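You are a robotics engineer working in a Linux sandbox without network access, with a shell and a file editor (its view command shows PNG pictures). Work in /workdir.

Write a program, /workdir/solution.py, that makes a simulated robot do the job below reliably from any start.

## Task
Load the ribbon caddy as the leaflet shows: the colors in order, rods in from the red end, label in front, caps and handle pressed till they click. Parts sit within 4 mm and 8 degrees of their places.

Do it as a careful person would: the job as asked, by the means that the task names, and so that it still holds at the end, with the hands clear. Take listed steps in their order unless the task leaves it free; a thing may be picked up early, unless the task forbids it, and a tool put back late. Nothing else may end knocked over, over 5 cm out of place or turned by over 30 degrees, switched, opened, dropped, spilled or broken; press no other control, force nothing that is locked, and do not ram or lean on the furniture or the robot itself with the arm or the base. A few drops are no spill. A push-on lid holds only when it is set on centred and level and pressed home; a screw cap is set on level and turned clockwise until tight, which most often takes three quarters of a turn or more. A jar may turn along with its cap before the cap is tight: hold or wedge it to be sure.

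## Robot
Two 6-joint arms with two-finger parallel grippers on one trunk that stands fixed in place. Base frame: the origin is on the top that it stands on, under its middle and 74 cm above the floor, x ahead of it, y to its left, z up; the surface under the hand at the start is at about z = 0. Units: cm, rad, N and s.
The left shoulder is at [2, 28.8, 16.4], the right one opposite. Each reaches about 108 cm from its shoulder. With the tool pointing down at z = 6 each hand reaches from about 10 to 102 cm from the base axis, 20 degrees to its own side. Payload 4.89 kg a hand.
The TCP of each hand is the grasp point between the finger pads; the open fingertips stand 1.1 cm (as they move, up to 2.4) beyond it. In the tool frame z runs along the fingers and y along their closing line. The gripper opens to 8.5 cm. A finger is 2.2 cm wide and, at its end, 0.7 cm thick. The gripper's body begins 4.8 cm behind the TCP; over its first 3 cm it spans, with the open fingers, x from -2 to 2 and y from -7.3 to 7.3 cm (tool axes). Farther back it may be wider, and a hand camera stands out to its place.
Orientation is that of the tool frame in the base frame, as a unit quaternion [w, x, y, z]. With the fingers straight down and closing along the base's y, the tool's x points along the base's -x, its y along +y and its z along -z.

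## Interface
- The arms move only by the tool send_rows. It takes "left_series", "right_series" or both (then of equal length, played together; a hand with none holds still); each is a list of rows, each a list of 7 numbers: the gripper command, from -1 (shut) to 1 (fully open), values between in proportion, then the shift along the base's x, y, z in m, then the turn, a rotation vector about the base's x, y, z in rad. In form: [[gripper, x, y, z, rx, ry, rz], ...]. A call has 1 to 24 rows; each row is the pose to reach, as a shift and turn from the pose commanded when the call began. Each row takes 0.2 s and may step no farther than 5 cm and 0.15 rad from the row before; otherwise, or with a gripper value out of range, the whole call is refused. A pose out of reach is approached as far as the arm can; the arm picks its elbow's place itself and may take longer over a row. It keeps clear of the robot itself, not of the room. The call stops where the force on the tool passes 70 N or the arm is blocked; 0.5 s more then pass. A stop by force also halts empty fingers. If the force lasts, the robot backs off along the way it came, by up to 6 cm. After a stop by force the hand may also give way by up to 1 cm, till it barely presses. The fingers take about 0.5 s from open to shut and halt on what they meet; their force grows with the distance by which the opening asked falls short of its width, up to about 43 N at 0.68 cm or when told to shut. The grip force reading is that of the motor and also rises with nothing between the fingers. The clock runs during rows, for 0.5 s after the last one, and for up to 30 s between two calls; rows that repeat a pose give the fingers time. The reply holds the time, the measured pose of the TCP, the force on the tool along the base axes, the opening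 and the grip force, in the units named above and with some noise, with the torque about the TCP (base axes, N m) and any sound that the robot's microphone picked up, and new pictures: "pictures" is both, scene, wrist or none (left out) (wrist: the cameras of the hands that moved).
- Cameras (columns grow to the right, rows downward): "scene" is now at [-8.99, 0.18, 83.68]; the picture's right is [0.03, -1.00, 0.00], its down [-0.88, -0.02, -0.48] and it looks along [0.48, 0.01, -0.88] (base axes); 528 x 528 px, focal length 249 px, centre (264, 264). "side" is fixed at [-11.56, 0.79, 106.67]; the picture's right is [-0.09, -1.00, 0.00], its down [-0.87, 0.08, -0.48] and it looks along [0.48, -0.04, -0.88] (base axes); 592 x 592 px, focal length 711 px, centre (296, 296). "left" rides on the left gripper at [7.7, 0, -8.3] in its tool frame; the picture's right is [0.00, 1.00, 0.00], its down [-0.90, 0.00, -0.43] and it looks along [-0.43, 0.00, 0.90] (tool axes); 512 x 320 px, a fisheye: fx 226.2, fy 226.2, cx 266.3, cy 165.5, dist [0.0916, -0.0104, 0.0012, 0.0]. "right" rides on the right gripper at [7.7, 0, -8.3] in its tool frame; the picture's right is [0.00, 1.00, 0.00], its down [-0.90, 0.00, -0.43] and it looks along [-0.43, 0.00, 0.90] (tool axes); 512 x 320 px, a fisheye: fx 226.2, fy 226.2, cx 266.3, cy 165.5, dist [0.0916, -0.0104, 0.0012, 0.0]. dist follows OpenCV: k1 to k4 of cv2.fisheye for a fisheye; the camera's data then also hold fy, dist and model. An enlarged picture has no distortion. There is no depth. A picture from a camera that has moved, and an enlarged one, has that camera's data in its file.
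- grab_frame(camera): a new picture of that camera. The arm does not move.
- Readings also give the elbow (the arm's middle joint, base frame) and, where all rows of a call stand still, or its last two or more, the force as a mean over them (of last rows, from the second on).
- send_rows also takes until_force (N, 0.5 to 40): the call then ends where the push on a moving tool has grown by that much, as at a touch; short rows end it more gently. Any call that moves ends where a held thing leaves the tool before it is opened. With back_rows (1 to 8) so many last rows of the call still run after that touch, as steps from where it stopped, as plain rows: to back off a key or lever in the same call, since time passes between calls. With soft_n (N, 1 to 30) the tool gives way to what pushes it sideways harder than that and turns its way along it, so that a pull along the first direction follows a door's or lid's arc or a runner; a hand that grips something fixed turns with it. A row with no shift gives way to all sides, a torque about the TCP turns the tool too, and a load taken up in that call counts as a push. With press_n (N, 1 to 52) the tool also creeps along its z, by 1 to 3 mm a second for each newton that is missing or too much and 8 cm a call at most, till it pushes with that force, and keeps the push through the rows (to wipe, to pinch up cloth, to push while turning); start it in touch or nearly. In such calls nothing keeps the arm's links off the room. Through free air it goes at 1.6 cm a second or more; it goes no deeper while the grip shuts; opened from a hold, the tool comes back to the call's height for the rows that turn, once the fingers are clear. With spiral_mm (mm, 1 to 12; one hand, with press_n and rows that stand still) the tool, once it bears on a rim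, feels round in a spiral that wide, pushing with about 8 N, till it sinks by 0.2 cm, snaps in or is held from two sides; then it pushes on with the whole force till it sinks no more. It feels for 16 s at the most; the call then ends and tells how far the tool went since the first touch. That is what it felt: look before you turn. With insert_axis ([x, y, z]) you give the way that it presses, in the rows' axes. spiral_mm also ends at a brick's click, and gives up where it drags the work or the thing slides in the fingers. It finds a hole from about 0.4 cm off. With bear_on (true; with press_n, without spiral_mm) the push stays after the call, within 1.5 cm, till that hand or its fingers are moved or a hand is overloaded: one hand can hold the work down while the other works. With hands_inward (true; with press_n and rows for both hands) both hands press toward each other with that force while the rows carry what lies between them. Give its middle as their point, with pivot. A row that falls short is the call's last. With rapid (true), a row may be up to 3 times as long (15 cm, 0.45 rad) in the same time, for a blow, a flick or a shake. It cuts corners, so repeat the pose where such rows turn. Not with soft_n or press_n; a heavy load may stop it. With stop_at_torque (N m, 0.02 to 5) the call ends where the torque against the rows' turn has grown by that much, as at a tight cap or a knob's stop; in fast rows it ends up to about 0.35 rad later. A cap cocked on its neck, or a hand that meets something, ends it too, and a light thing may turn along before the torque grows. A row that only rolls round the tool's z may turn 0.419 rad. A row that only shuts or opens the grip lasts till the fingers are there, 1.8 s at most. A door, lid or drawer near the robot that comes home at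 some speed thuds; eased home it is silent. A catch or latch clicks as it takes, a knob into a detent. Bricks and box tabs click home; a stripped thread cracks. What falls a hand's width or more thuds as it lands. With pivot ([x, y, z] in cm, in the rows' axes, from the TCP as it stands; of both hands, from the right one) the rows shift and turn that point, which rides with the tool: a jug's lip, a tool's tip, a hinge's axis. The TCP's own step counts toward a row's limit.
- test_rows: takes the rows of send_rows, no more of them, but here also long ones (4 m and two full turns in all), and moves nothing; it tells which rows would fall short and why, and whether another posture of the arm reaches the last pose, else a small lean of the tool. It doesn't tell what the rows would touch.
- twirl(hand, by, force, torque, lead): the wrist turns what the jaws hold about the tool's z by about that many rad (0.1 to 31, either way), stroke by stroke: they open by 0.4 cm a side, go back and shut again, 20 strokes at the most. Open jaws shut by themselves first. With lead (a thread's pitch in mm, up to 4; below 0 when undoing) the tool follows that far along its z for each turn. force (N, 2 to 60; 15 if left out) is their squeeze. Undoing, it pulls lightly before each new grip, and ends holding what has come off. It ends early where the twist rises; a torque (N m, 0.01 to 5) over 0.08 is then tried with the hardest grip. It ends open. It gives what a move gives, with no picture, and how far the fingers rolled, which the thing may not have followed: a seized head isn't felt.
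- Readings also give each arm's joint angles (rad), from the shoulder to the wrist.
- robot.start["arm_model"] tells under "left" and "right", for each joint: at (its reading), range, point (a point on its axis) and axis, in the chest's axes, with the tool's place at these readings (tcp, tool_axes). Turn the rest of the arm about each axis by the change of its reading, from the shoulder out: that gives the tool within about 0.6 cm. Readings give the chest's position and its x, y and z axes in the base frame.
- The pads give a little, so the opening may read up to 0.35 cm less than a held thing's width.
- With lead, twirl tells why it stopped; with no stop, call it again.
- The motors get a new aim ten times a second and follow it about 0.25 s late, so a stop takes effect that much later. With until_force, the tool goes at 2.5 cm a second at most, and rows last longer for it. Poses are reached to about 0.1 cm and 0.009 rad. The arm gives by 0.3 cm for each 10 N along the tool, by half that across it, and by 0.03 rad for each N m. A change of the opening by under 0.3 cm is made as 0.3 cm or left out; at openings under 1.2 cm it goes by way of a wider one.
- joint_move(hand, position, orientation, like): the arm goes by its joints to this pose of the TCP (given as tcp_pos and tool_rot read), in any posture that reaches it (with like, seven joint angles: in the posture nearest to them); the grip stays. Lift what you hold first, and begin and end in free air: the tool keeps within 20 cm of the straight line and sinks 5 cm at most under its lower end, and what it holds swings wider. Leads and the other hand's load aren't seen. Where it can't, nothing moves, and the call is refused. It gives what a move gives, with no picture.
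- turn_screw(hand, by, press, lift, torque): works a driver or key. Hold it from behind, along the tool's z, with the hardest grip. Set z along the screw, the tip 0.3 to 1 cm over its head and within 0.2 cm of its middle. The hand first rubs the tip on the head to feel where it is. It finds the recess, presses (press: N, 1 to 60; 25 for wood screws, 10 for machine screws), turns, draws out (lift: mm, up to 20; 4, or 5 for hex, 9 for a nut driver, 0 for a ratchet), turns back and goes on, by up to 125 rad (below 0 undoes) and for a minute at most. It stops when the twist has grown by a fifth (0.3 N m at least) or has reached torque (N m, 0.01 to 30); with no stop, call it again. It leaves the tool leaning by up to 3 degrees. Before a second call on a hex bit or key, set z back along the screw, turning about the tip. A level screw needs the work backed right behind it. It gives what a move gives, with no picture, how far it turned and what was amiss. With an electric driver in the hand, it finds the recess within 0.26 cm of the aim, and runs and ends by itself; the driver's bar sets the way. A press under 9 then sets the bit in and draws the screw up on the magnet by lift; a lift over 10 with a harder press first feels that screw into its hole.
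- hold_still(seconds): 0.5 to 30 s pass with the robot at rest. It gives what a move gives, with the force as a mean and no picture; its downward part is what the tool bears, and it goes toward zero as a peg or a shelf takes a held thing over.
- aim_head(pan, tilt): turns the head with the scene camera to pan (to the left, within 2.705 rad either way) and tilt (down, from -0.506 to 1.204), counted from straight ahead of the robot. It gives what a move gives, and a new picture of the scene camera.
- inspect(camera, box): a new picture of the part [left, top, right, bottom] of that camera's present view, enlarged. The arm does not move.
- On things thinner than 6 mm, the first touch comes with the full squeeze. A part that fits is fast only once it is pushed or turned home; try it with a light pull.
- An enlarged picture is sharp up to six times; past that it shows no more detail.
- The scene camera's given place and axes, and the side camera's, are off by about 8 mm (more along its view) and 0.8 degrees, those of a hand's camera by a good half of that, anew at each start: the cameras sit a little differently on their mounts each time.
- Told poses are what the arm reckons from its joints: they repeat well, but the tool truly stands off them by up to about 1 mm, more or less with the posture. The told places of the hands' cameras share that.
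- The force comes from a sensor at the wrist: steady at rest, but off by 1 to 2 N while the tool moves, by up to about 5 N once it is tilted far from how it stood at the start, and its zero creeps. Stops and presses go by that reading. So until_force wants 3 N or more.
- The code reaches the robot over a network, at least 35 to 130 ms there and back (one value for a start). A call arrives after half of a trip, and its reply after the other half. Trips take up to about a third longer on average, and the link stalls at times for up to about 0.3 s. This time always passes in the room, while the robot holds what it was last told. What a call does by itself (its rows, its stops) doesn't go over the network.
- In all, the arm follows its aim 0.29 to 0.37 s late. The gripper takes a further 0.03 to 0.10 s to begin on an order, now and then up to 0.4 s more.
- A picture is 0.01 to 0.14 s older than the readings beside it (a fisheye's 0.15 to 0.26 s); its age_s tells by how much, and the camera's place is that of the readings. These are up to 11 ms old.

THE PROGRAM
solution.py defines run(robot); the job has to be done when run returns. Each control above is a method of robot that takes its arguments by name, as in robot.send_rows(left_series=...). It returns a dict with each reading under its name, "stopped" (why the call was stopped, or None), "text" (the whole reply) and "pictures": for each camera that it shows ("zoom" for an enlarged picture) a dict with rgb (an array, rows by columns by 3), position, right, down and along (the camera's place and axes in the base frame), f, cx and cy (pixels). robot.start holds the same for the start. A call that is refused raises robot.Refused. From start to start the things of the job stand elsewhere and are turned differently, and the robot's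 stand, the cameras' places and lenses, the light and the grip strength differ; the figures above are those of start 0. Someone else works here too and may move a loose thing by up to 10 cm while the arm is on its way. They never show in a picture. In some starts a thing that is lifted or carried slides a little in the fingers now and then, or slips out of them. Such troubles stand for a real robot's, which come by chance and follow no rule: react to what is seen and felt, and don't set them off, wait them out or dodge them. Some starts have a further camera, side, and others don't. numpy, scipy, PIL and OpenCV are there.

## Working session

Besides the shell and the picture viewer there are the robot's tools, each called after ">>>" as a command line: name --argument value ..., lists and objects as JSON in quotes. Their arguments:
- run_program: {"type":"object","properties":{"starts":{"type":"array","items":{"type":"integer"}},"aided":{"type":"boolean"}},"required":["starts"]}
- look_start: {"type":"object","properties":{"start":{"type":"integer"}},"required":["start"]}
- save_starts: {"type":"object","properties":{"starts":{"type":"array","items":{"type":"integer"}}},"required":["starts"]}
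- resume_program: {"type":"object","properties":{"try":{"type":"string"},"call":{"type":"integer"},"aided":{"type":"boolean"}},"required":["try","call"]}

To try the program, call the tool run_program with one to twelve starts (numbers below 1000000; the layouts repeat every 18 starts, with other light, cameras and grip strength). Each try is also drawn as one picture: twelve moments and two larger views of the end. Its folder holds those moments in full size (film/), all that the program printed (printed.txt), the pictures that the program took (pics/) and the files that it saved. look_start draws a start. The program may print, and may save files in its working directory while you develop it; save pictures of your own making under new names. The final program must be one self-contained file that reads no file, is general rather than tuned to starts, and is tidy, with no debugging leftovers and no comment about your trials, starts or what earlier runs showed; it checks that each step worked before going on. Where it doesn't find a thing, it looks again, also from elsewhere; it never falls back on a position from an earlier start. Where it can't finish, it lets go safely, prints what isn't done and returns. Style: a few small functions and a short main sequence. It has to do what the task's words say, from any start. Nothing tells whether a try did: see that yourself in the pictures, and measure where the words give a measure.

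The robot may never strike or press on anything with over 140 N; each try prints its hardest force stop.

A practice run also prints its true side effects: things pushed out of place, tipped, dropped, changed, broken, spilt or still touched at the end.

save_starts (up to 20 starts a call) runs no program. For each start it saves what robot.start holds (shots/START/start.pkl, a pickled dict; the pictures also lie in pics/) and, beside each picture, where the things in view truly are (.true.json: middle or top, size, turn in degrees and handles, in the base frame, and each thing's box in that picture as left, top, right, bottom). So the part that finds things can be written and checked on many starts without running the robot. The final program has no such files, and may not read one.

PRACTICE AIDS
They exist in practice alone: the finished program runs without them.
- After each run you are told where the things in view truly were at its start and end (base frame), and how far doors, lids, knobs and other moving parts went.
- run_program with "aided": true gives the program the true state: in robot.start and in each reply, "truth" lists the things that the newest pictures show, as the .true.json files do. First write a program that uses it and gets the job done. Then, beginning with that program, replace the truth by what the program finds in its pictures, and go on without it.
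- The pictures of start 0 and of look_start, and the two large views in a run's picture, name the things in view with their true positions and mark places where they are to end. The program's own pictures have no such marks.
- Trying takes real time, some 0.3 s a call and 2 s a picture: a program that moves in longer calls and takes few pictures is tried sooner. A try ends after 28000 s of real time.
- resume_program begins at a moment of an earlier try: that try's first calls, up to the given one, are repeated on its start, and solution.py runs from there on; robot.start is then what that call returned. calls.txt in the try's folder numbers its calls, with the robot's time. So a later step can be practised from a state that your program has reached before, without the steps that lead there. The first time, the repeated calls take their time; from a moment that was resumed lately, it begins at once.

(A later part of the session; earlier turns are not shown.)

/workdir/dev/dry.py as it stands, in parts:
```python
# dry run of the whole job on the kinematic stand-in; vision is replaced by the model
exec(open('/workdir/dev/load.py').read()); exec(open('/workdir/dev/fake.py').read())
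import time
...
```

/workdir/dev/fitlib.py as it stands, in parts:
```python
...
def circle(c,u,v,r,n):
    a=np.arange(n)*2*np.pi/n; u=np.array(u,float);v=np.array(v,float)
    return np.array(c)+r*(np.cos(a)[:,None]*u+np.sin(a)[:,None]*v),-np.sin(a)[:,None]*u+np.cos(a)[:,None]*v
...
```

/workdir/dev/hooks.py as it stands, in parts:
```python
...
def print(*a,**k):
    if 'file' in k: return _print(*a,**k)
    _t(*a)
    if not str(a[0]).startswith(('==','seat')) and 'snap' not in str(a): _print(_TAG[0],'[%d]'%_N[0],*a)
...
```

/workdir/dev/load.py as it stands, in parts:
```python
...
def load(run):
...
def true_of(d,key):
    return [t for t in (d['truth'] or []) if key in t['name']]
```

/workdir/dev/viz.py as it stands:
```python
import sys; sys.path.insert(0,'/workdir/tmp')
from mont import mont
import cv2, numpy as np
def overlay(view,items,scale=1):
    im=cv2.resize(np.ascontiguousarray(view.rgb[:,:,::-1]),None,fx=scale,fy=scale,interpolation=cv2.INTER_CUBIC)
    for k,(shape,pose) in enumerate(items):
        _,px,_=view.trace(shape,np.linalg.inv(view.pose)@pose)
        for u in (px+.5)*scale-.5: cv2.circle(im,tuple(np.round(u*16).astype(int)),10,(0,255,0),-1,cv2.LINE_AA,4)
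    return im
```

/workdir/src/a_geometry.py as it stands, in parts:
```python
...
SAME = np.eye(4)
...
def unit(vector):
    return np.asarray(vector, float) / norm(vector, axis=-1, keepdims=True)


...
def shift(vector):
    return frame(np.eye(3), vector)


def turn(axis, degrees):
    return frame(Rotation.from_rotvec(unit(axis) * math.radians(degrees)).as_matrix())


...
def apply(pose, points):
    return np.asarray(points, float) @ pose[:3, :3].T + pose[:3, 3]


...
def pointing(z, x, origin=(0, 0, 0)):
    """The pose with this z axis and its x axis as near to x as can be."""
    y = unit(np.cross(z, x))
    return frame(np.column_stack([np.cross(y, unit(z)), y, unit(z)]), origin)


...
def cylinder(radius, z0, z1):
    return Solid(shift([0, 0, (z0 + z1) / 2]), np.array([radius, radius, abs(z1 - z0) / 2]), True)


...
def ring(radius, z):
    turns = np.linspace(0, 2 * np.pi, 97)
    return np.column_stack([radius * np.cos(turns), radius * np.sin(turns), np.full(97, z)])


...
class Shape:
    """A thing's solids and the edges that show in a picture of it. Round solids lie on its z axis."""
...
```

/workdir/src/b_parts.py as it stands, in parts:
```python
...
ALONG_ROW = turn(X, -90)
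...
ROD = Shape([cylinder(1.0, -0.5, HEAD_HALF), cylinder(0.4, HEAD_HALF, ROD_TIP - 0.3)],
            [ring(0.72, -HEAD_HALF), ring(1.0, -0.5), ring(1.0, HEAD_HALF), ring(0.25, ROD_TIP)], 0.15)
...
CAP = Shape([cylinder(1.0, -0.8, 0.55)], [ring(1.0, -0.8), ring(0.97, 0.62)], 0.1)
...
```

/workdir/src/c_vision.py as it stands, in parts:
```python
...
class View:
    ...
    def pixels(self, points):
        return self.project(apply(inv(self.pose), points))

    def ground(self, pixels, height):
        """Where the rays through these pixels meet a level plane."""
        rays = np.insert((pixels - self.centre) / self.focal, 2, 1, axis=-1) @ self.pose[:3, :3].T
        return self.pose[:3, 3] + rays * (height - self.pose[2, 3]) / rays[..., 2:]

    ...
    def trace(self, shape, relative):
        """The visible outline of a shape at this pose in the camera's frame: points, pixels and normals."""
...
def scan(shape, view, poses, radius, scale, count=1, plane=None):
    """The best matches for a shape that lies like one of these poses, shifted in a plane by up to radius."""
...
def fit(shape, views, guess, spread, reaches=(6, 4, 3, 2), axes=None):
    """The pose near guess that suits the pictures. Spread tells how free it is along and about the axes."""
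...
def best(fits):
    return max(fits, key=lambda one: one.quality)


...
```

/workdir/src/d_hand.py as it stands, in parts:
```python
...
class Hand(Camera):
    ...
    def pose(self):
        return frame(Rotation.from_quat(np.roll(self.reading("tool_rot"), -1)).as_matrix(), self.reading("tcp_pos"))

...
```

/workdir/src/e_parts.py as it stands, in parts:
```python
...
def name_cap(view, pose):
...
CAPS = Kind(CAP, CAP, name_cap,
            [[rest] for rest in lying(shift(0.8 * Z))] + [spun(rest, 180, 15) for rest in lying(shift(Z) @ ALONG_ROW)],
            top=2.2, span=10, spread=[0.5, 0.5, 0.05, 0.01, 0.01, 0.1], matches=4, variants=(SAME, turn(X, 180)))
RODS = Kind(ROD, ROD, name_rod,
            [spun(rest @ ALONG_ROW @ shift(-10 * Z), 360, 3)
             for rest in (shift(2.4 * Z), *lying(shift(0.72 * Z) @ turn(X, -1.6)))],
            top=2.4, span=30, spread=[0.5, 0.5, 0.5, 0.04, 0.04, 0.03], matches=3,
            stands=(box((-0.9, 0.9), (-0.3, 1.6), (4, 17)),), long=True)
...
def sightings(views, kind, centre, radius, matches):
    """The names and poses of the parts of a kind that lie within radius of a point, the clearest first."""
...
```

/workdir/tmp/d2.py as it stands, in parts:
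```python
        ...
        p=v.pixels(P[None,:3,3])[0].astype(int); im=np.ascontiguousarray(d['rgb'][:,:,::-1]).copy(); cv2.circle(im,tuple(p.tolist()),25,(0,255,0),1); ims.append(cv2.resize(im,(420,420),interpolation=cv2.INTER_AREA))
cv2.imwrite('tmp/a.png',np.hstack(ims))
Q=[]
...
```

>>> run_program --starts '[100,101,102,103,104,105,106,107]' --aided true

```text
start 100: the program ran to its end; ended at 593 s after 325 calls; force stops 0; side effects: none; picture: runs/041_start100/film.png
truly, at the start (base frame, cm): purple satin reel middle [35.8, -15.3, 1.7], turned -110.0 degrees; blue satin reel middle [31.6, 20.7, 1.7], turned -56.0 degrees; green satin reel middle [27.1, -28.2, 1.7], turned 32.0 degrees; yellow satin reel middle [39.6, 23.5, 1.7], turned 90.0 degrees; black satin reel middle [44.9, -16.4, 1.7], turned -9.0 degrees; white satin reel middle [31.0, 36.3, 1.3], turned 82.0 degrees; pink satin reel middle [48.1, -24.4, 1.4], turned 125.0 degrees; red satin reel middle [41.8, 34.9, 1.6], turned 7.0 degrees; orange satin reel middle [16.5, -16.0, 1.3], turned 120.0 degrees; brown satin reel middle [18.0, 31.1, 1.6], turned -49.0 degrees; red headed rod middle [23.6, 2.1, 2.4], turned -180.0 degrees; red headed rod middle [20.0, 2.1, 2.4], turned -180.0 degrees; caddy label middle [23.0, -15.2, 2.8], turned -90.0 degrees; white rod cap middle [23.6, 15.9, 1.6], turned -91.0 degrees; white rod cap middle [23.0, 21.8, 1.6], turned -90.0 degrees; caddy handle middle [44.7, 2.3, 1.5], turned -90.0 degrees
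truly, at the end (base frame, cm): purple satin reel middle [35.8, -15.3, 1.7], turned -110.0 degrees; blue satin reel middle [31.6, 20.7, 1.7], turned -56.0 degrees; green satin reel middle [27.1, -28.2, 1.7], turned 32.0 degrees; yellow satin reel middle [39.6, 23.5, 1.7], turned 90.0 degrees; black satin reel middle [44.9, -16.4, 1.7], turned -9.0 degrees; white satin reel middle [31.0, 36.3, 1.3], turned 82.0 degrees; pink satin reel middle [48.1, -24.4, 1.4], turned 125.0 degrees; red satin reel middle [41.8, 34.9, 1.6], turned 7.0 degrees; orange satin reel middle [16.5, -16.0, 1.3], turned 120.0 degrees; brown satin reel middle [18.0, 31.1, 1.6], turned -49.0 degrees; red headed rod middle [25.2, -1.3, 1.5], turned 177.0 degrees; red headed rod middle [38.3, 2.1, 4.5], turned 180.0 degrees; caddy label middle [22.9, -15.2, 2.8], turned -90.0 degrees; white rod cap middle [23.6, 15.9, 1.6], turned -91.0 degrees; white rod cap middle [23.0, 21.8, 1.6], turned -90.0 degrees; caddy handle middle [44.7, 2.3, 1.5], turned -90.0 degrees
rod1 [98] let fall rod [ -8.78 -13.95  15.4 ]
rod1 [99]   [99] sound [('heard', 'thud')]
rod1 [100] Trying again: dropped.
rod1 [127] Trying again: the right hand met something on its way to the rod.
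rod0 [187] Trying again: the right hand met something on its way to the rod.
rod0 [212] Trying again: the right hand met something on its way to the rod.
rod0 [237] Trying again: the right hand met something on its way to the rod.
rod0 [262] Trying again: the right hand met something on its way to the rod.
rod0 [287] Trying again: the right hand met something on its way to the rod.
rod0 [312] Trying again: the right hand met something on its way to the rod.
rod0 [321] Stopped: a step failed six times. Not done: black reel, yellow reel, green reel, blue reel, purple reel, brown reel, orange reel, red reel, pink reel, white reel, rod, cap, cap, handle, label.
clicks 0

start 101: the program ran to its end; ended at 469 s after 248 calls; force stops 0; side effects: rc rod0 is still touched; picture: runs/041_start101/film.png
truly, at the start (base frame, cm): purple satin reel middle [32.2, -18.2, 1.7], turned -97.0 degrees; blue satin reel middle [34.2, 19.5, 1.7], turned 83.0 degrees; green satin reel middle [18.8, -21.6, 1.7], turned -85.0 degrees; yellow satin reel middle [42.0, 18.8, 1.7], turned -90.0 degrees; black satin reel middle [39.8, -16.7, 1.7], turned 118.0 degrees; white satin reel middle [17.7, 33.2, 1.5], turned -135.0 degrees; pink satin reel middle [41.5, -24.2, 1.7], turned -90.0 degrees; red satin reel middle [40.6, 31.6, 1.7], turned -59.0 degrees; orange satin reel middle [19.5, -31.1, 1.4], turned -5.0 degrees; brown satin reel middle [16.9, 20.5, 1.4], turned 58.0 degrees; red headed rod middle [23.6, 2.1, 2.4], turned -180.0 degrees; red headed rod middle [20.0, 2.1, 2.4], turned -180.0 degrees; caddy label middle [23.0, -15.2, 2.8], turned -90.0 degrees; white rod cap middle [23.0, 17.3, 1.6], turned -90.0 degrees; white rod cap middle [23.0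, 21.8, 1.6], turned -90.0 degrees; caddy handle middle [44.7, 2.3, 1.5], turned -90.0 degrees
truly, at the end (base frame, cm): purple satin reel middle [32.2, -18.2, 1.7], turned -97.0 degrees; blue satin reel middle [34.2, 19.5, 1.7], turned 83.0 degrees; green satin reel middle [18.8, -21.6, 1.7], turned -85.0 degrees; yellow satin reel middle [42.0, 18.8, 1.7], turned -90.0 degrees; black satin reel middle [39.8, -16.7, 1.7], turned 118.0 degrees; white satin reel middle [17.7, 33.2, 1.5], turned -135.0 degrees; pink satin reel middle [41.5, -24.2, 1.7], turned -90.0 degrees; red satin reel middle [40.6, 31.6, 1.7], turned -59.0 degrees; orange satin reel middle [19.5, -31.1, 1.4], turned -5.0 degrees; brown satin reel middle [16.9, 20.5, 1.4], turned 58.0 degrees; red headed rod middle [52.6, -32.5, 18.2], turned -59.0 degrees; red headed rod middle [20.0, 2.1, 2.4], turned -180.0 degrees; caddy label middle [23.1, -15.2, 2.8], turned -90.0 degrees; white rod cap middle [23.0, 17.3, 1.6], turned -90.0 degrees; white rod cap middle [23.0, 21.8, 1.6], turned -90.0 degrees; caddy handle middle [44.7, 2.3, 1.5], turned -90.0 degrees
rod0 [98] let fall rod [ -9.85 -12.27  15.07]
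rod0 [99]   [99] sound [('heard', 'thud')]
rod0 [100] Trying again: dropped.
rod0 [127] Trying again: the right hand met something on its way to the rod.
rod0 [152] Trying again: the right hand met something on its way to the rod.
rod0 [177] Trying again: the right hand met something on its way to the rod.
rod0 [202] Trying again: the right hand met something on its way to the rod.
rod0 [236] Trying again: the right hand finds no free way.
rod0 [246] Stopped: a step failed six times. Not done: black reel, yellow reel, green reel, blue reel, purple reel, brown reel, orange reel, red reel, pink reel, white reel, rod, rod, cap, cap, handle, label.
clicks 0

start 102: the program ran to its end; ended at 595 s after 334 calls; force stops 0; side effects: none; picture: runs/041_start102/film.png
truly, at the start (base frame, cm): purple satin reel middle [34.1, -13.8, 1.7], turned -81.0 degrees; blue satin reel middle [33.0, 19.3, 1.7], turned -90.0 degrees; green satin reel middle [24.3, -28.0, 1.7], turned 96.0 degrees; yellow satin reel middle [42.0, 18.8, 1.7], turned -90.0 degrees; black satin reel middle [44.2, -14.4, 1.7], turned 166.0 degrees; white satin reel middle [26.3, 36.3, 1.3], turned 51.0 degrees; pink satin reel middle [44.3, -22.1, 1.7], turned -96.0 degrees; red satin reel middle [16.6, 26.2, 1.4], turned -92.0 degrees; orange satin reel middle [34.2, -23.8, 1.7], turned -170.0 degrees; brown satin reel middle [41.3, 26.5, 1.7], turned 76.0 degrees; red headed rod middle [23.6, 2.1, 2.4], turned -180.0 degrees; red headed rod middle [20.0, 2.1, 2.4], turned -180.0 degrees; caddy label middle [23.0, -15.2, 2.8], turned -90.0 degrees; white rod cap middle [23.0, 17.3, 1.6], turned -90.0 degrees; white rod cap middle [23.0, 21.8, 1.6], turned -90.0 degrees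; caddy handle middle [44.7, 2.3, 1.5], turned -90.0 degrees
truly, at the end (base frame, cm): purple satin reel middle [34.0, -13.8, 1.7], turned -81.0 degrees; blue satin reel middle [33.0, 19.3, 1.7], turned -90.0 degrees; green satin reel middle [24.2, -28.0, 1.7], turned 96.0 degrees; yellow satin reel middle [41.9, 18.8, 1.7], turned -90.0 degrees; black satin reel middle [44.1, -14.4, 1.7], turned 166.0 degrees; white satin reel middle [26.3, 36.4, 1.3], turned 51.0 degrees; pink satin reel middle [44.2, -22.1, 1.7], turned -96.0 degrees; red satin reel middle [16.5, 26.2, 1.4], turned -92.0 degrees; orange satin reel middle [34.1, -23.8, 1.7], turned -170.0 degrees; brown satin reel middle [41.3, 26.5, 1.7], turned 75.0 degrees; red headed rod middle [25.9, -2.9, 2.7], turned 176.0 degrees; red headed rod middle [38.3, 2.2, 4.5], turned -180.0 degrees; caddy label middle [22.8, -15.2, 2.8], turned -90.0 degrees; white rod cap middle [22.9, 17.3, 1.6], turned -90.0 degrees; white rod cap middle [23.0, 21.8, 1.6], turned -90.0 degrees; caddy handle middle [44.6, 2.3, 1.5], turned -90.0 degrees
rod0 [98] let fall rod [ -7.8  -15.59  14.96]
rod0 [99]   [99] sound [('heard', 'thud')]
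rod0 [100] Trying again: dropped.
rod0 [130] Trying again: the right hand missed the rod.
rod1 [193] Trying again: the right hand missed the rod.
rod1 [221] Trying again: the right hand missed the rod.
rod1 [246] Trying again: the right hand met something on its way to the rod.
rod1 [271] Trying again: the right hand met something on its way to the rod.
rod1 [296] Trying again: the right hand met something on its way to the rod.
rod1 [321] Trying again: the right hand met something on its way to the rod.
rod1 [330] Stopped: a step failed six times. Not done: black reel, yellow reel, green reel, blue reel, purple reel, brown reel, orange reel, red reel, pink reel, white reel, rod, cap, cap, handle, label.
clicks 0

start 103: the program ran to its end; ended at 546 s after 295 calls; force stops 0; side effects: none; picture: runs/041_start103/film.png
truly, at the start (base frame, cm): purple satin reel middle [33.0, -24.7, 1.7], turned -90.0 degrees; blue satin reel middle [35.3, 8.5, 1.7], turned -171.0 degrees; green satin reel middle [17.4, -35.0, 1.5], turned -78.0 degrees; yellow satin reel middle [45.1, 10.7, 1.7], turned -95.0 degrees; black satin reel middle [42.0, -24.2, 1.7], turned -90.0 degrees; white satin reel middle [32.5, 16.3, 1.7], turned -21.0 degrees; pink satin reel middle [42.4, -40.5, 1.5], turned -63.0 degrees; red satin reel middle [44.1, 21.2, 1.7], turned -52.0 degrees; orange satin reel middle [40.6, -32.3, 1.7], turned 67.0 degrees; brown satin reel middle [17.0, 25.6, 1.3], turned 22.0 degrees; red headed rod middle [23.6, -7.9, 2.4], turned -180.0 degrees; red headed rod middle [20.0, -7.9, 2.4], turned -180.0 degrees; caddy label middle [23.0, -25.2, 2.8], turned -90.0 degrees; white rod cap middle [23.0, 7.3, 1.6], turned -90.0 degrees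; white rod cap middle [23.0, 11.8, 1.6], turned -90.0 degrees; caddy handle middle [47.7, -8.2, 0.8], turned -93.0 degrees
truly, at the end (base frame, cm): purple satin reel middle [33.0, -24.7, 1.7], turned -90.0 degrees; blue satin reel middle [35.3, 8.5, 1.7], turned -171.0 degrees; green satin reel middle [17.4, -35.0, 1.5], turned -78.0 degrees; yellow satin reel middle [45.1, 10.7, 1.7], turned -95.0 degrees; black satin reel middle [42.0, -24.2, 1.7], turned -90.0 degrees; white satin reel middle [32.5, 16.3, 1.7], turned -21.0 degrees; pink satin reel middle [42.4, -40.5, 1.5], turned -63.0 degrees; red satin reel middle [44.1, 21.2, 1.7], turned -52.0 degrees; orange satin reel middle [40.6, -32.3, 1.7], turned 67.0 degrees; brown satin reel middle [17.0, 25.6, 1.3], turned 21.0 degrees; red headed rod middle [31.0, -19.2, 5.9], turned -31.0 degrees; red headed rod middle [20.0, -7.9, 2.4], turned 180.0 degrees; caddy label middle [23.0, -25.2, 2.8], turned -90.0 degrees; white rod cap middle [23.0, 7.3, 1.6], turned -90.0 degrees; white rod cap middle [23.0, 11.8, 1.6], turned -90.0 degrees; caddy handle middle [47.7, -8.2, 0.8], turned -93.0 degrees
rod0 [98] let fall rod [ -4.59 -20.5   15.65]
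rod0 [100] Trying again: dropped.
rod0 [141] Trying again: the rod is not clear from close by.
rod0 [180] Trying again: the rod is not clear from close by.
rod0 [219] Trying again: the rod is not clear from close by.
rod0 [243] Trying again: there is no free way to grip the rod.
rod0 [282] Trying again: the rod is not clear from close by.
rod0 [291] Stopped: a step failed six times. Not done: black reel, yellow reel, green reel, blue reel, purple reel, brown reel, orange reel, red reel, pink reel, white reel, rod, rod, cap, cap, handle, label.
clicks 0

start 104: the program ran to its end; ended at 601 s after 332 calls; force stops 0; side effects: none; picture: runs/041_start104/film.png
truly, at the start (base frame, cm): purple satin reel middle [29.5, -14.6, 1.7], turned -31.0 degrees; blue satin reel middle [33.0, 19.3, 1.7], turned -90.0 degrees; green satin reel middle [23.6, -22.5, 1.7], turned 0.0 degrees; yellow satin reel middle [43.6, 21.5, 1.7], turned 8.0 degrees; black satin reel middle [40.7, -17.8, 1.7], turned 0.0 degrees; white satin reel middle [36.1, 32.9, 1.7], turned 105.0 degrees; pink satin reel middle [39.9, -31.2, 1.4], turned 176.0 degrees; red satin reel middle [43.7, 31.6, 1.7], turned -109.0 degrees; orange satin reel middle [48.1, -27.0, 1.4], turned 109.0 degrees; brown satin reel middle [19.5, 33.2, 1.7], turned 64.0 degrees; red headed rod middle [23.6, 2.1, 2.4], turned -180.0 degrees; red headed rod middle [20.0, 2.1, 2.4], turned -180.0 degrees; caddy label middle [23.0, -15.2, 2.8], turned -90.0 degrees; white rod cap middle [23.0, 17.3, 1.6], turned -90.0 degrees; white rod cap middle [23.0, 21.8, 1.6], turned -90.0 degrees; caddy handle middle [44.7, 2.3, 1.5], turned -90.0 degrees
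truly, at the end (base frame, cm): purple satin reel middle [29.4, -14.4, 1.7], turned -29.0 degrees; blue satin reel middle [33.0, 19.3, 1.7], turned -90.0 degrees; green satin reel middle [23.6, -22.5, 1.7], turned 0.0 degrees; yellow satin reel middle [43.6, 21.5, 1.7], turned 8.0 degrees; black satin reel middle [40.7, -17.8, 1.7], turned 0.0 degrees; white satin reel middle [36.1, 32.9, 1.7], turned 105.0 degrees; pink satin reel middle [39.9, -31.2, 1.4], turned 176.0 degrees; red satin reel middle [43.7, 31.6, 1.7], turned -109.0 degrees; orange satin reel middle [48.1, -27.0, 1.4], turned 109.0 degrees; brown satin reel middle [19.5, 33.2, 1.7], turned 64.0 degrees; red headed rod middle [25.5, -1.4, 1.5], turned 175.0 degrees; red headed rod middle [38.3, 2.0, 4.5], turned 180.0 degrees; caddy label middle [23.0, -15.2, 2.8], turned -90.0 degrees; white rod cap middle [23.0, 17.3, 1.6], turned -90.0 degrees; white rod cap middle [23.0, 21.8, 1.6], turned -90.0 degrees; caddy handle middle [44.7, 2.3, 1.5], turned -90.0 degrees
rod1 [98] let fall rod [ -8.81 -13.89  15.61]
rod1 [99]   [99] sound [('heard', 'thud')]
rod1 [100] Trying again: dropped.
rod1 [127] Trying again: the right hand met something on its way to the rod.
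rod0 [194] Trying again: the right hand met something on its way to the rod.
rod0 [219] Trying again: the right hand met something on its way to the rod.
rod0 [244] Trying again: the right hand met something on its way to the rod.
rod0 [269] Trying again: the right hand met something on its way to the rod.
rod0 [294] Trying again: the right hand met something on its way to the rod.
rod0 [319] Trying again: the right hand met something on its way to the rod.
rod0 [328] Stopped: a step failed six times. Not done: black reel, yellow reel, green reel, blue reel, purple reel, brown reel, orange reel, red reel, pink reel, white reel, rod, cap, cap, handle, label.
clicks 0

start 105: the program ran to its end; ended at 502 s after 291 calls; force stops 0; side effects: none; picture: runs/041_start105/film.png
truly, at the start (base frame, cm): purple satin reel middle [31.3, -12.4, 1.7], turned 69.0 degrees; blue satin reel middle [30.2, 19.9, 1.7], turned 55.0 degrees; green satin reel middle [16.5, -29.0, 1.3], turned -116.0 degrees; yellow satin reel middle [43.2, 23.9, 1.7], turned 3.0 degrees; black satin reel middle [42.9, -17.2, 1.7], turned 27.0 degrees; white satin reel middle [34.2, 29.8, 1.7], turned -15.0 degrees; pink satin reel middle [34.3, -31.6, 1.4], turned 79.0 degrees; red satin reel middle [45.5, 36.2, 1.4], turned 153.0 degrees; orange satin reel middle [58.1, -25.5, 0.9], turned -49.0 degrees; brown satin reel middle [21.6, 32.3, 1.7], turned -81.0 degrees; red headed rod middle [23.6, 2.1, 2.4], turned -180.0 degrees; red headed rod middle [20.0, 2.1, 2.4], turned -180.0 degrees; caddy label middle [23.0, -15.2, 2.8], turned -90.0 degrees; white rod cap middle [23.0, 17.3, 1.6], turned -90.0 degrees; white rod cap middle [23.0, 21.8, 1.6], turned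 -90.0 degrees; caddy handle middle [44.7, 2.3, 1.5], turned -90.0 degrees
truly, at the end (base frame, cm): purple satin reel middle [31.3, -12.4, 1.7], turned 69.0 degrees; blue satin reel middle [30.2, 19.9, 1.7], turned 55.0 degrees; green satin reel middle [16.5, -29.0, 1.3], turned -116.0 degrees; yellow satin reel middle [43.2, 23.9, 1.7], turned 3.0 degrees; black satin reel middle [42.9, -17.2, 1.7], turned 27.0 degrees; white satin reel middle [34.2, 29.8, 1.7], turned -15.0 degrees; pink satin reel middle [34.3, -31.6, 1.4], turned 79.0 degrees; red satin reel middle [45.5, 36.2, 1.4], turned 153.0 degrees; orange satin reel middle [58.1, -25.5, 0.9], turned -49.0 degrees; brown satin reel middle [21.6, 32.3, 1.7], turned -82.0 degrees; red headed rod middle [38.4, 2.0, 4.5], turned 0.0 degrees; red headed rod middle [30.8, 2.0, 4.5], turned -180.0 degrees; caddy label middle [23.0, -15.2, 2.8], turned -90.0 degrees; white rod cap middle [23.0, 17.3, 1.6], turned -89.0 degrees; white rod cap middle [23.2, 20.0, 1.8], turned 87.0 degrees; caddy handle middle [44.7, 2.3, 1.5], turned -90.0 degrees
rod1 [98] let fall rod [-10.93 -10.7   15.33]
rod1 [99]   [99] sound [('heard', 'thud')]
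rod1 [100] Trying again: dropped.
cap0 [198] let fall cap [-7.24 18.11  6.39]
cap0 [201] Trying again: dropped.
cap0 [218] Trying again: there is no free way to grip the cap.
cap0 [233] Trying again: there is no free way to grip the cap.
cap0 [248] Trying again: there is no free way to grip the cap.
cap0 [263] Trying again: there is no free way to grip the cap.
cap0 [278] Trying again: there is no free way to grip the cap.
cap0 [287] Stopped: a step failed six times. Not done: black reel, yellow reel, green reel, blue reel, purple reel, brown reel, orange reel, red reel, pink reel, white reel, cap, cap, handle, label.
clicks 0

start 106: the program ran to its end; ended at 883 s after 481 calls; force stops 0; side effects: none; picture: runs/041_start106/film.png
truly, at the start (base frame, cm): purple satin reel middle [32.4, -18.1, 1.7], turned -102.0 degrees; blue satin reel middle [32.7, 17.8, 1.7], turned -70.0 degrees; green satin reel middle [20.6, -29.1, 1.7], turned -87.0 degrees; yellow satin reel middle [44.3, 20.6, 1.7], turned 59.0 degrees; black satin reel middle [42.0, -14.2, 1.7], turned -90.0 degrees; white satin reel middle [32.0, 32.8, 1.7], turned 39.0 degrees; pink satin reel middle [47.6, -25.3, 1.5], turned -88.0 degrees; red satin reel middle [40.9, 33.8, 1.7], turned 52.0 degrees; orange satin reel middle [40.4, -21.3, 1.7], turned 166.0 degrees; brown satin reel middle [16.4, 19.7, 1.3], turned 120.0 degrees; red headed rod middle [23.6, 2.1, 2.4], turned -180.0 degrees; red headed rod middle [20.0, 2.1, 2.4], turned -180.0 degrees; caddy label middle [23.0, -15.2, 2.8], turned -90.0 degrees; white rod cap middle [23.0, 17.3, 1.6], turned -90.0 degrees; white rod cap middle [24.4, 23.0, 1.6], turned -29.0 degrees; caddy handle middle [44.7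, 2.3, 1.5], turned -90.0 degrees
truly, at the end (base frame, cm): purple satin reel middle [32.4, -18.1, 1.7], turned -102.0 degrees; blue satin reel middle [32.8, 17.7, 1.7], turned -73.0 degrees; green satin reel middle [20.6, -29.1, 1.7], turned -87.0 degrees; yellow satin reel middle [44.3, 20.6, 1.7], turned 59.0 degrees; black satin reel middle [42.0, -14.2, 1.7], turned -90.0 degrees; white satin reel middle [32.0, 32.8, 1.7], turned 39.0 degrees; pink satin reel middle [47.6, -25.3, 1.5], turned -88.0 degrees; red satin reel middle [40.9, 33.8, 1.7], turned 52.0 degrees; orange satin reel middle [40.4, -21.3, 1.7], turned 166.0 degrees; brown satin reel middle [16.4, 19.7, 1.3], turned 120.0 degrees; red headed rod middle [38.3, 2.2, 4.5], turned -180.0 degrees; red headed rod middle [30.8, 2.0, 4.5], turned -180.0 degrees; caddy label middle [23.0, -15.2, 2.8], turned -90.0 degrees; white rod cap middle [28.9, 16.4, 1.8], turned -68.0 degrees; white rod cap middle [24.4, 23.0, 1.6], turned -29.0 degrees; caddy handle middle [44.7, 2.3, 1.5], turned -90.0 degrees
rod1 [99] let fall rod [  0.61 -28.74  15.05]
rod1 [100]   [100] sound [('heard', 'thud')]
rod1 [101] Trying again: dropped.
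rod1 [170] Trying again: the right hand finds no free way.
rod1 [191] Trying again: the right hand finds no free way.
rod1 [211] Trying again: the right hand finds no free way.
cap0 [333] let fall cap [-5.06 14.54 10.09]
cap0 [336] Trying again: dropped.
cap0 [366] Trying again: the left hand met something on its way to the cap.
cap0 [395] Trying again: the left hand met something on its way to the cap.
cap0 [424] Trying again: the left hand met something on its way to the cap.
cap0 [446] Trying again: the left hand met something on its way to the cap.
cap0 [468] Trying again: the left hand met something on its way to the cap.
cap0 [477] Stopped: a step failed six times. Not done: black reel, yellow reel, green reel, blue reel, purple reel, brown reel, orange reel, red reel, pink reel, white reel, cap, cap, handle, label.
clicks 0

start 107: the program ran to its end; ended at 593 s after 308 calls; force stops 0; side effects: none; picture: runs/041_start107/film.png
truly, at the start (base frame, cm): purple satin reel middle [33.0, -14.7, 1.7], turned -90.0 degrees; blue satin reel middle [30.8, 21.0, 1.7], turned -156.0 degrees; green satin reel middle [22.4, -30.5, 1.5], turned -135.0 degrees; yellow satin reel middle [42.0, 18.8, 1.7], turned -90.0 degrees; black satin reel middle [39.7, -12.0, 1.7], turned -98.0 degrees; white satin reel middle [32.6, 34.2, 1.7], turned 149.0 degrees; pink satin reel middle [48.4, -24.3, 1.4], turned 177.0 degrees; red satin reel middle [47.7, 33.2, 1.4], turned -4.0 degrees; orange satin reel middle [32.1, -22.1, 1.7], turned 7.0 degrees; brown satin reel middle [44.1, 26.0, 1.7], turned 17.0 degrees; red headed rod middle [23.6, 2.1, 2.4], turned -180.0 degrees; red headed rod middle [20.0, 2.1, 2.4], turned -180.0 degrees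; caddy label middle [23.0, -15.2, 2.8], turned -90.0 degrees; white rod cap middle [23.0, 17.3, 1.6], turned -90.0 degrees; white rod cap middle [23.0, 21.8, 1.6], turned -90.0 degrees; caddy handle middle [44.7, 2.3, 1.5], turned -90.0 degrees
truly, at the end (base frame, cm): purple satin reel middle [33.0, -14.7, 1.7], turned -90.0 degrees; blue satin reel middle [30.8, 21.0, 1.7], turned -156.0 degrees; green satin reel middle [22.4, -30.5, 1.5], turned -135.0 degrees; yellow satin reel middle [42.0, 18.8, 1.7], turned -90.0 degrees; black satin reel middle [39.7, -12.0, 1.7], turned -98.0 degrees; white satin reel middle [32.6, 34.2, 1.7], turned 149.0 degrees; pink satin reel middle [48.4, -24.3, 1.3], turned 177.0 degrees; red satin reel middle [47.7, 33.2, 1.4], turned -4.0 degrees; orange satin reel middle [32.1, -22.1, 1.7], turned 6.0 degrees; brown satin reel middle [44.1, 26.0, 1.7], turned 17.0 degrees; red headed rod middle [29.4, -9.3, 5.9], turned 153.0 degrees; red headed rod middle [20.0, 2.1, 2.4], turned 180.0 degrees; caddy label middle [23.0, -15.2, 2.8], turned -90.0 degrees; white rod cap middle [23.0, 17.3, 1.6], turned -90.0 degrees; white rod cap middle [23.0, 21.8, 1.6], turned -90.0 degrees; caddy handle middle [44.7, 2.3, 1.5], turned -90.0 degrees
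rod0 [98] let fall rod [ -3.53 -22.16  15.14]
rod0 [100] Trying again: dropped.
rod0 [127] Trying again: the right hand met something on its way to the rod.
rod0 [178] Trying again: the rod is not clear from close by.
rod0 [217] Trying again: the rod is not clear from close by.
rod0 [256] Trying again: the rod is not clear from close by.
rod0 [295] Trying again: the rod is not clear from close by.
rod0 [304] Stopped: a step failed six times. Not done: black reel, yellow reel, green reel, blue reel, purple reel, brown reel, orange reel, red reel, pink reel, white reel, rod, rod, cap, cap, handle, label.
clicks 0
```

```bash
cd /workdir; cat > tmp/d4.py <<'E'
exec(open('/workdir/dev/load.py').read())
ims=[]
for run,key in [('041_start100','rod'),('041_start102','rod'),('041_start103','rod'),('041_start107','rod'),('041_start105','cap'),('041_start106','cap')]:
    L=load(run); V=L['views']
    I=[i for i,d in enumerate(V) if d['tag']=='regard' and abs(d['point'][2]-2)<.3 and key in d['step']]; i=I[-1] if key=='cap' else I[1]
    d=V[i]; im=cv2.resize(np.ascontiguousarray(d['rgb'][:,:,::-1]),(480,480),interpolation=cv2.INTER_AREA); cv2.putText(im,run+' %d'%i,(4,16),0,.5,(0,255,0),1); ims.append(im)
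    T=true_of(d,'headed' if key=='rod' else 'rod cap')
    print(run,i,[(t['centre'],t['tilt'],t['yaw']) for t in T])
    S=sightings([d['view'],V[i+1]['view']],RODS,d['point'],12,3) if key=='rod' else sightings([d['view']],CAPS,d['point'],12,4)
    for n,P in S: print('    ',apply(P,(ROD if key=='rod' else CAP).middle).round(2),P[:3,2].round(2),P[:3,3].round(1))
cv2.imwrite('tmp/a.png',np.vstack([np.hstack(ims[k:k+3]) for k in (0,3)]))
E
python3 tmp/d4.py; grep -h "push right take\|push left take" runs/041_start10[0246]/trace.txt | cut -c1-70 | awk 'NR%3==0'
```

```text
041_start100 30 [([25.2, -1.3, 1.5], 92, 177.0), ([20.0, 2.1, 2.4], 90, 180.0)]
     [25.14 -1.36  1.59] [ 0.02  1.   -0.02] [ 24.9 -11.8   1.8]
     [25.34 -1.4   0.53] [ 0.03  1.   -0.06] [ 25.1 -11.8   1.2]
     [24.59 -1.29  3.24] [0.03 1.   0.01] [ 24.3 -11.7   3.1]
041_start102 30 [([26.3, -3.1, 2.6], 86, -178.0), ([20.0, 2.1, 2.4], 90, 180.0)]
     [26.17 -3.02  2.82] [0.05 1.   0.09] [ 25.7 -13.4   1.9]
     [26.66 -3.06  0.54] [ 0.07  1.   -0.03] [ 25.9 -13.4   0.9]
041_start103 30 [([31.0, -19.2, 5.9], 67, -31.0), ([20.0, -7.9, 2.4], 90, 180.0)]
     [ 31.98 -18.86   2.43] [0.19 0.98 0.01] [ 30.1 -29.1   2.3]
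     [ 32.65 -19.03  -0.36] [ 0.2   0.98 -0.07] [ 30.5 -29.2   0.3]
     [ 32.37 -18.99   0.77] [ 0.2   0.98 -0.06] [ 30.3 -29.2   1.4]
041_start107 30 [([29.4, -9.3, 5.9], 67, 153.0), ([20.0, 2.1, 2.4], 90, 180.0)]
     [29.89 -8.8   3.13] [0.18 0.98 0.09] [ 28.  -19.    2.2]
041_start105 59 [([23.0, 17.3, 1.6], 0, -89.0), ([23.2, 20.0, 1.8], 90, 87.0)]
     [22.94 17.24  1.5 ] [-0.01  0.    1.  ] [22.9 17.2  1.6]
     [23.08 19.98  1.8 ] [-1.    0.07 -0.  ] [23.  20.   1.8]
041_start106 103 [([28.9, 16.4, 1.8], 90, -68.0), ([24.4, 23.0, 1.6], 0, -29.0)]
     [24.3  23.06  1.5 ] [-0.   -0.01  1.  ] [24.3 23.1  1.6]
     [28.75 16.42  1.52] [-0.  0.  1.] [28.8 16.4  1.6]
[151] push right take left -0.00 F [ 1.  -0.3  0.2]
[236] push right take left 0.92 F [ 2.4 -0.3 -0.1]
[311] push right take left 0.95 F [ 1.9 -0.2 -0.4]
[154] push right take left 0.06 F [-0.1 -0.1  0.4]
[245] push right take left 1.03 F [ 1.8  0.1 -0.4]
[320] push right take left 1.01 F [ 1.5  0.4 -0.5]
[151] push right take left 0.01 F [-1.4 -0.2  1.6]
[243] push right take left 2.25 F [-1.5  1.   3.7]
[318] push right take left 2.30 F [-0.1  1.4  3. ]
[294] push right take left 0.04 F [0.  0.5 0.3]
[394] push left take left 1.90 F [-2.3 -0.4  2.5]
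[467] push left take left 2.46 F [-2.3 -0.1  3.2]
```

View /workdir/tmp/a.png

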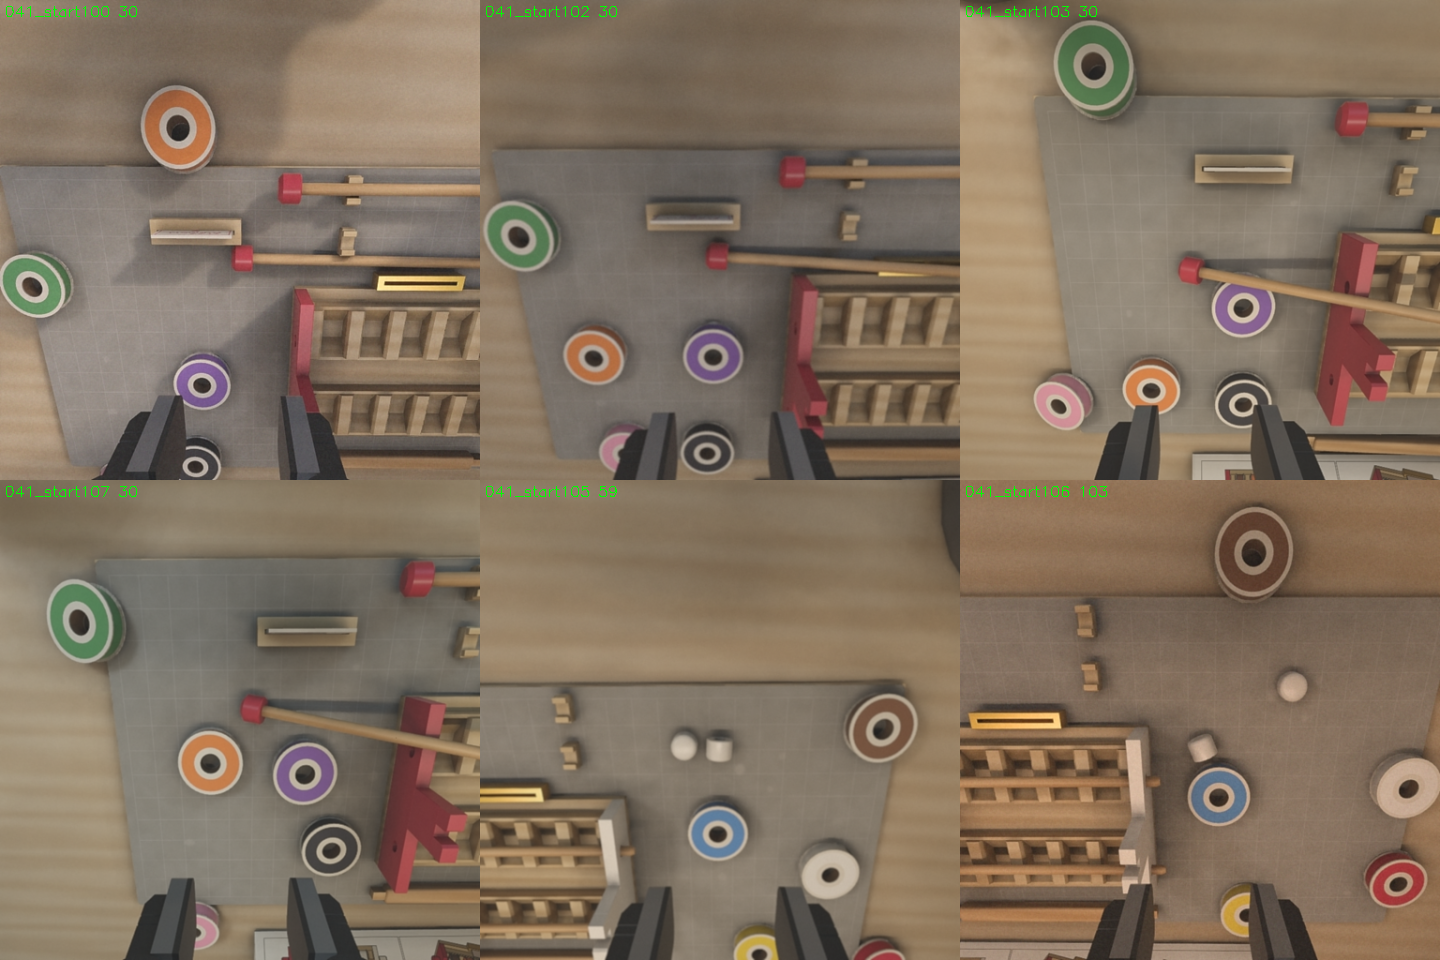

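```bash
cd /workdir; cat > tmp/d5.py <<'E'
exec(open('/workdir/dev/load.py').read())
L=load('041_start106'); V=L['views']; ims=[]
I=[i for i,d in enumerate(V) if d['step']=='cap0' and d['call']>336 and d['tag'] in('examine','regard') and abs(d['point'][2]-2)<.6][:4]
for i in I:
    d=V[i]; v=d['view']; kind=CAPS; c=np.array([28.9,16.4,1.8]); origin=shift([*c[:2],0]); scale=np.clip(1.5*norm(v.pose[:3,3]-c)/v.focal,.04,.1)
    out=[]
    for rests in kind.rests:
        r=scan(CAP,v,[origin@x for x in rests],1.7,scale,1,origin@shift(2.2*Z))[0]
        for var in kind.variants:
            f=fit(CAP,[v],r.pose@var,kind.spread,axes=SAME); out.append('%.2f/%.2f%s'%(r.quality,f.quality,'*' if name_cap(v,f.pose) else ''))
    print(i,d['tag'],out)
    p=v.pixels(c[None])[0]; s=int(2*v.focal/norm(v.pose[:3,3]-c)); im=cv2.resize(np.ascontiguousarray(d['rgb'][int(p[1])-s:int(p[1])+s,int(p[0])-s:int(p[0])+s,::-1]),(320,320),interpolation=cv2.INTER_CUBIC)
    T=shift(c)@turn(Z,float(sys.argv[1]))@ALONG_ROW
    for q in v.trace(CAP,inv(v.pose)@T)[1]: cv2.circle(im,tuple(((q-p.astype(int)+s+.5)*160/s).astype(int).tolist()),1,(0,255,0),-1)
    ims.append(im)
cv2.imwrite('tmp/a.png',np.hstack(ims))
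v=V[103]['view']
print('stands',[apply(inv(L['caddy']),v.ground(np.array([x-960,y-480])*528/480,2.4)).round(1) for x,y in((1076,606),(1097,637),(1081,662),(1100,692))])
E
python3 tmp/d5.py 22
```

```text
81 regard ['0.61/0.48*', '0.61/0.50', '0.64/0.48', '0.64/0.52', '0.54/0.58*', '0.54/0.56*', '0.53/0.56', '0.53/0.53']
82 examine ['0.53/0.37*', '0.53/0.36', '0.52/0.33', '0.52/0.28', '0.51/0.45', '0.51/0.40*', '0.48/0.39', '0.48/0.31']
83 regard ['0.64/0.50*', '0.64/0.55', '0.65/0.47', '0.65/0.49', '0.53/0.57*', '0.53/0.55*', '0.53/0.55', '0.53/0.51']
84 examine ['0.52/0.33*', '0.52/0.37', '0.50/0.36', '0.50/0.39', '0.52/0.45', '0.52/0.41*', '0.48/0.39', '0.48/0.29']
stands [array([-15.2,   5.9,   2.3]), array([-13.2,   7.1,   2.3]), array([-11.6,   5.8,   2.3]), array([-9.5,  6.9,  2.3])]
```

View /workdir/tmp/a.png

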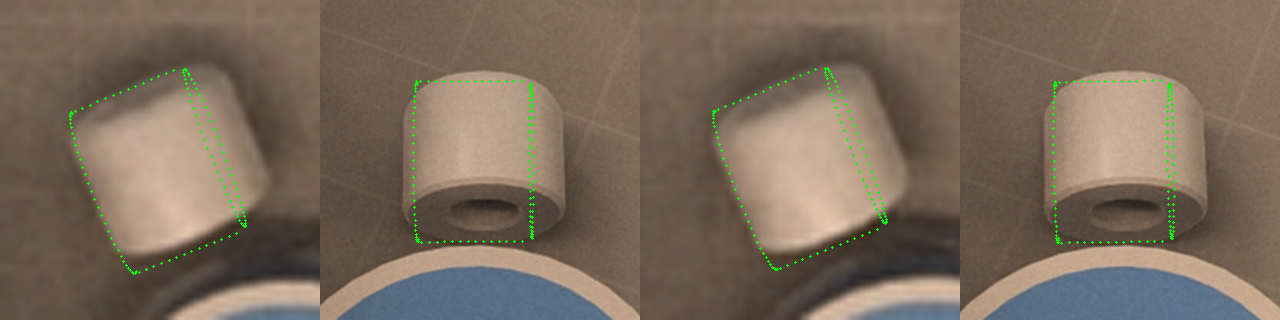

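```bash
cd /workdir; cat > tmp/d5.py <<'E'
exec(open('/workdir/dev/load.py').read())
CAP=eval(sys.argv[1]); CAPS=CAPS._replace(shape=CAP)
ims=[]
for run,c,I in (('041_start106',[28.9,16.4,1.8],(81,82,84)),('041_start105',[23.2,20,1.8],(59,)),('038_start50',[35.5,15.4,1.6],(92,))):
  V=load(run)['views']; c=np.array(c)
  for i in I:
    d=V[i]; v=d['view']; kind=CAPS; origin=shift([*c[:2],0]); scale=np.clip(1.5*norm(v.pose[:3,3]-c)/v.focal,.04,.1)
    out=[]; F=[]
    for rests in kind.rests:
        r=scan(CAP,v,[origin@x for x in rests],1.2,scale,1,origin@shift(2.2*Z))[0]
        for var in kind.variants:
            f=fit(CAP,[v],r.pose@var,kind.spread,axes=SAME); ok=name_cap(v,f.pose); out.append('%.2f%s'%(f.quality,'*' if ok else '')); F+=[f]*bool(ok)
    T=best(F).pose; print(i,d['tag'],out,T[:3,3]-c,T[:3,2])
    p=v.pixels(c[None])[0]; s=int(1.7*v.focal/norm(v.pose[:3,3]-c)); im=cv2.resize(np.ascontiguousarray(d['rgb'][int(p[1])-s:int(p[1])+s,int(p[0])-s:int(p[0])+s,::-1]),(280,280),interpolation=cv2.INTER_CUBIC)
    for q in v.trace(CAP,inv(v.pose)@T)[1]: cv2.circle(im,tuple(((q-p.astype(int)+s+.5)*140/s).astype(int).tolist()),1,(0,255,0),-1)
    ims.append(im)
cv2.imwrite('tmp/a.png',np.hstack(ims))
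E
python3 tmp/d5.py "Shape([cylinder(1.0, -0.8, 0.55)], [ring(1.0, -0.8), ring(0.97, 0.62), ring(0.45,-0.8)], 0.1)"
```

```text
81 regard ['0.48*', '0.41', '0.48', '0.45', '0.58*', '0.56*', '0.56', '0.50'] [-0.236 -0.006  0.001] [-0.928 -0.372 -0.002]
82 examine ['0.37*', '0.29', '0.33', '0.22', '0.46', '0.54*', '0.39', '0.29'] [ 0.058  0.061 -0.012] [0.909 0.418 0.003]
84 examine ['0.36*', '0.31', '0.35', '0.31', '0.47', '0.54*', '0.39', '0.29'] [ 0.053  0.088 -0.006] [0.91  0.415 0.004]
59 regard ['0.54*', '0.45', '0.49', '0.45', '0.62*', '0.56*', '0.61', '0.52'] [-0.206 -0.009 -0.002] [-0.998  0.066 -0.003]
92 regard ['0.51', '0.65*', '0.54', '0.65', '0.59*', '0.53', '0.57', '0.54'] [ 0.018  0.019 -0.009] [ 0.004 -0.002 -1.   ]
```

View /workdir/tmp/a.png

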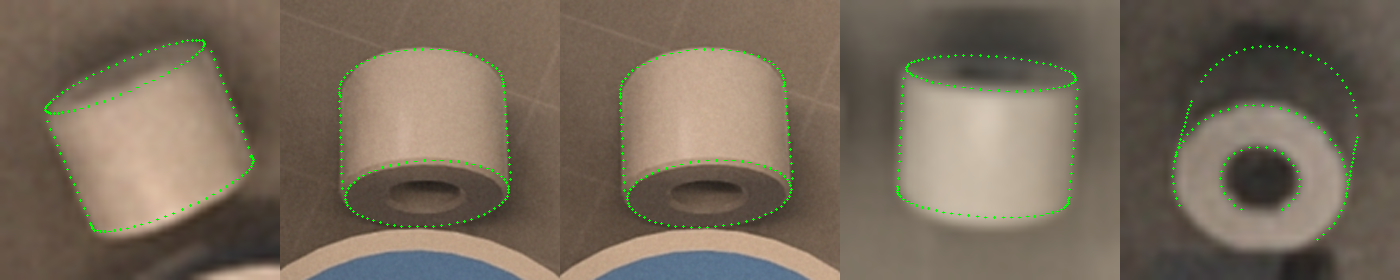

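```bash
cd /workdir; cat > tmp/d6.py <<'E'
exec(open('/workdir/dev/load.py').read())
S=[]
for run,c,ax,I in (('041_start106',[28.9,16.4,1.8],[-.91,-.41,0],(81,82,84)),('041_start105',[23.2,20,1.8],[1,-.06,0],(59,)),('038_start50',[35.5,15.4,1.6],-Z,(90,92))):
    V=load(run)['views']; S+=[(V[i]['view'],pointing(np.array(ax,float),X+Z/2+Y/3,c)) for i in I]
for run in ('038_start38','038_start41','038_start49','038_start53'):
    for i,d in enumerate(load(run)['views']):
        if d['tag']=='examine' and d['step']=='cap0' or i==10:
            t=min(true_of(d,'rod cap'),key=lambda t:norm(t['centre']-d['point'])); S.append((d['view'],shift(t['centre'])))
def q(shape,v,P): return max(fit(shape,[v],shift(n)@P,CAPS.spread,axes=SAME).quality for n in (0*X,.1*X,-.1*X))
for a,b in [((1,-.8),(.97,.62)),((.97,-.78),(.97,.62)),((.95,-.8),(.95,.65)),((.95,-.8),(.92,.7)),((.98,-.74),(.95,.65)),((.93,-.8),(.97,.62))]:
    sh=Shape([cylinder(1.0,-.74,.55)],[ring(*a),ring(*b)],.1); print(a,b,np.array([q(sh,v,P) for v,P in S]).round(2))
for r in (.42,.45,.48):
  M=Shape([],[ring(r,0)],.04); out=[]
  for v,P in S:
    P=fit(CAP,[v],P,CAPS.spread,axes=SAME).pose; f=unit(apply(inv(P),v.pose[:3,3]))[2]
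    out.append('%+.1f:%.2f'%(f,fit(M,[v],P@shift(math.copysign(.8,f)*Z),[.1,.1,.001,.001,.001,.001]).quality))
  print(r,*out)
E
python3 tmp/d6.py
```

```text
(1, -0.8) (0.97, 0.62) [0.57 0.49 0.5  0.61 0.76 0.62 0.71 0.61 0.78 0.65 0.76 0.67 0.77 0.63]
(0.97, -0.78) (0.97, 0.62) [0.55 0.57 0.57 0.61 0.71 0.57 0.74 0.64 0.79 0.67 0.7  0.7  0.78 0.65]
(0.95, -0.8) (0.95, 0.65) [0.62 0.64 0.63 0.66 0.7  0.52 0.72 0.59 0.76 0.6  0.67 0.59 0.73 0.63]
(0.95, -0.8) (0.92, 0.7) [0.7  0.71 0.72 0.69 0.7  0.54 0.62 0.56 0.64 0.59 0.59 0.57 0.61 0.55]
(0.98, -0.74) (0.95, 0.65) [0.55 0.49 0.49 0.59 0.76 0.61 0.68 0.65 0.77 0.65 0.73 0.63 0.74 0.67]
(0.93, -0.8) (0.97, 0.62) [0.56 0.65 0.66 0.65 0.59 0.46 0.75 0.59 0.78 0.63 0.7  0.64 0.77 0.58]
0.42 +0.2:0.49 -0.4:0.36 -0.4:0.41 -0.2:0.31 -1.0:0.74 -0.9:0.67 +1.0:0.23 +0.9:0.00 +1.0:0.17 +0.9:0.00 +1.0:0.00 +0.9:0.00 +1.0:0.23 +0.9:0.00
0.45 +0.2:0.48 -0.4:0.42 -0.4:0.43 -0.2:0.30 -1.0:0.74 -0.9:0.54 +1.0:0.27 +0.9:0.00 +1.0:0.18 +0.9:0.00 +1.0:0.00 +0.9:0.00 +1.0:0.21 +0.9:0.00
0.48 +0.2:0.45 -0.4:0.67 -0.4:0.67 -0.2:0.33 -1.0:0.56 -0.9:0.47 +1.0:0.37 +0.9:0.00 +1.0:0.27 +0.9:0.00 +1.0:0.00 +0.9:0.00 +1.0:0.35 +0.9:0.00
```

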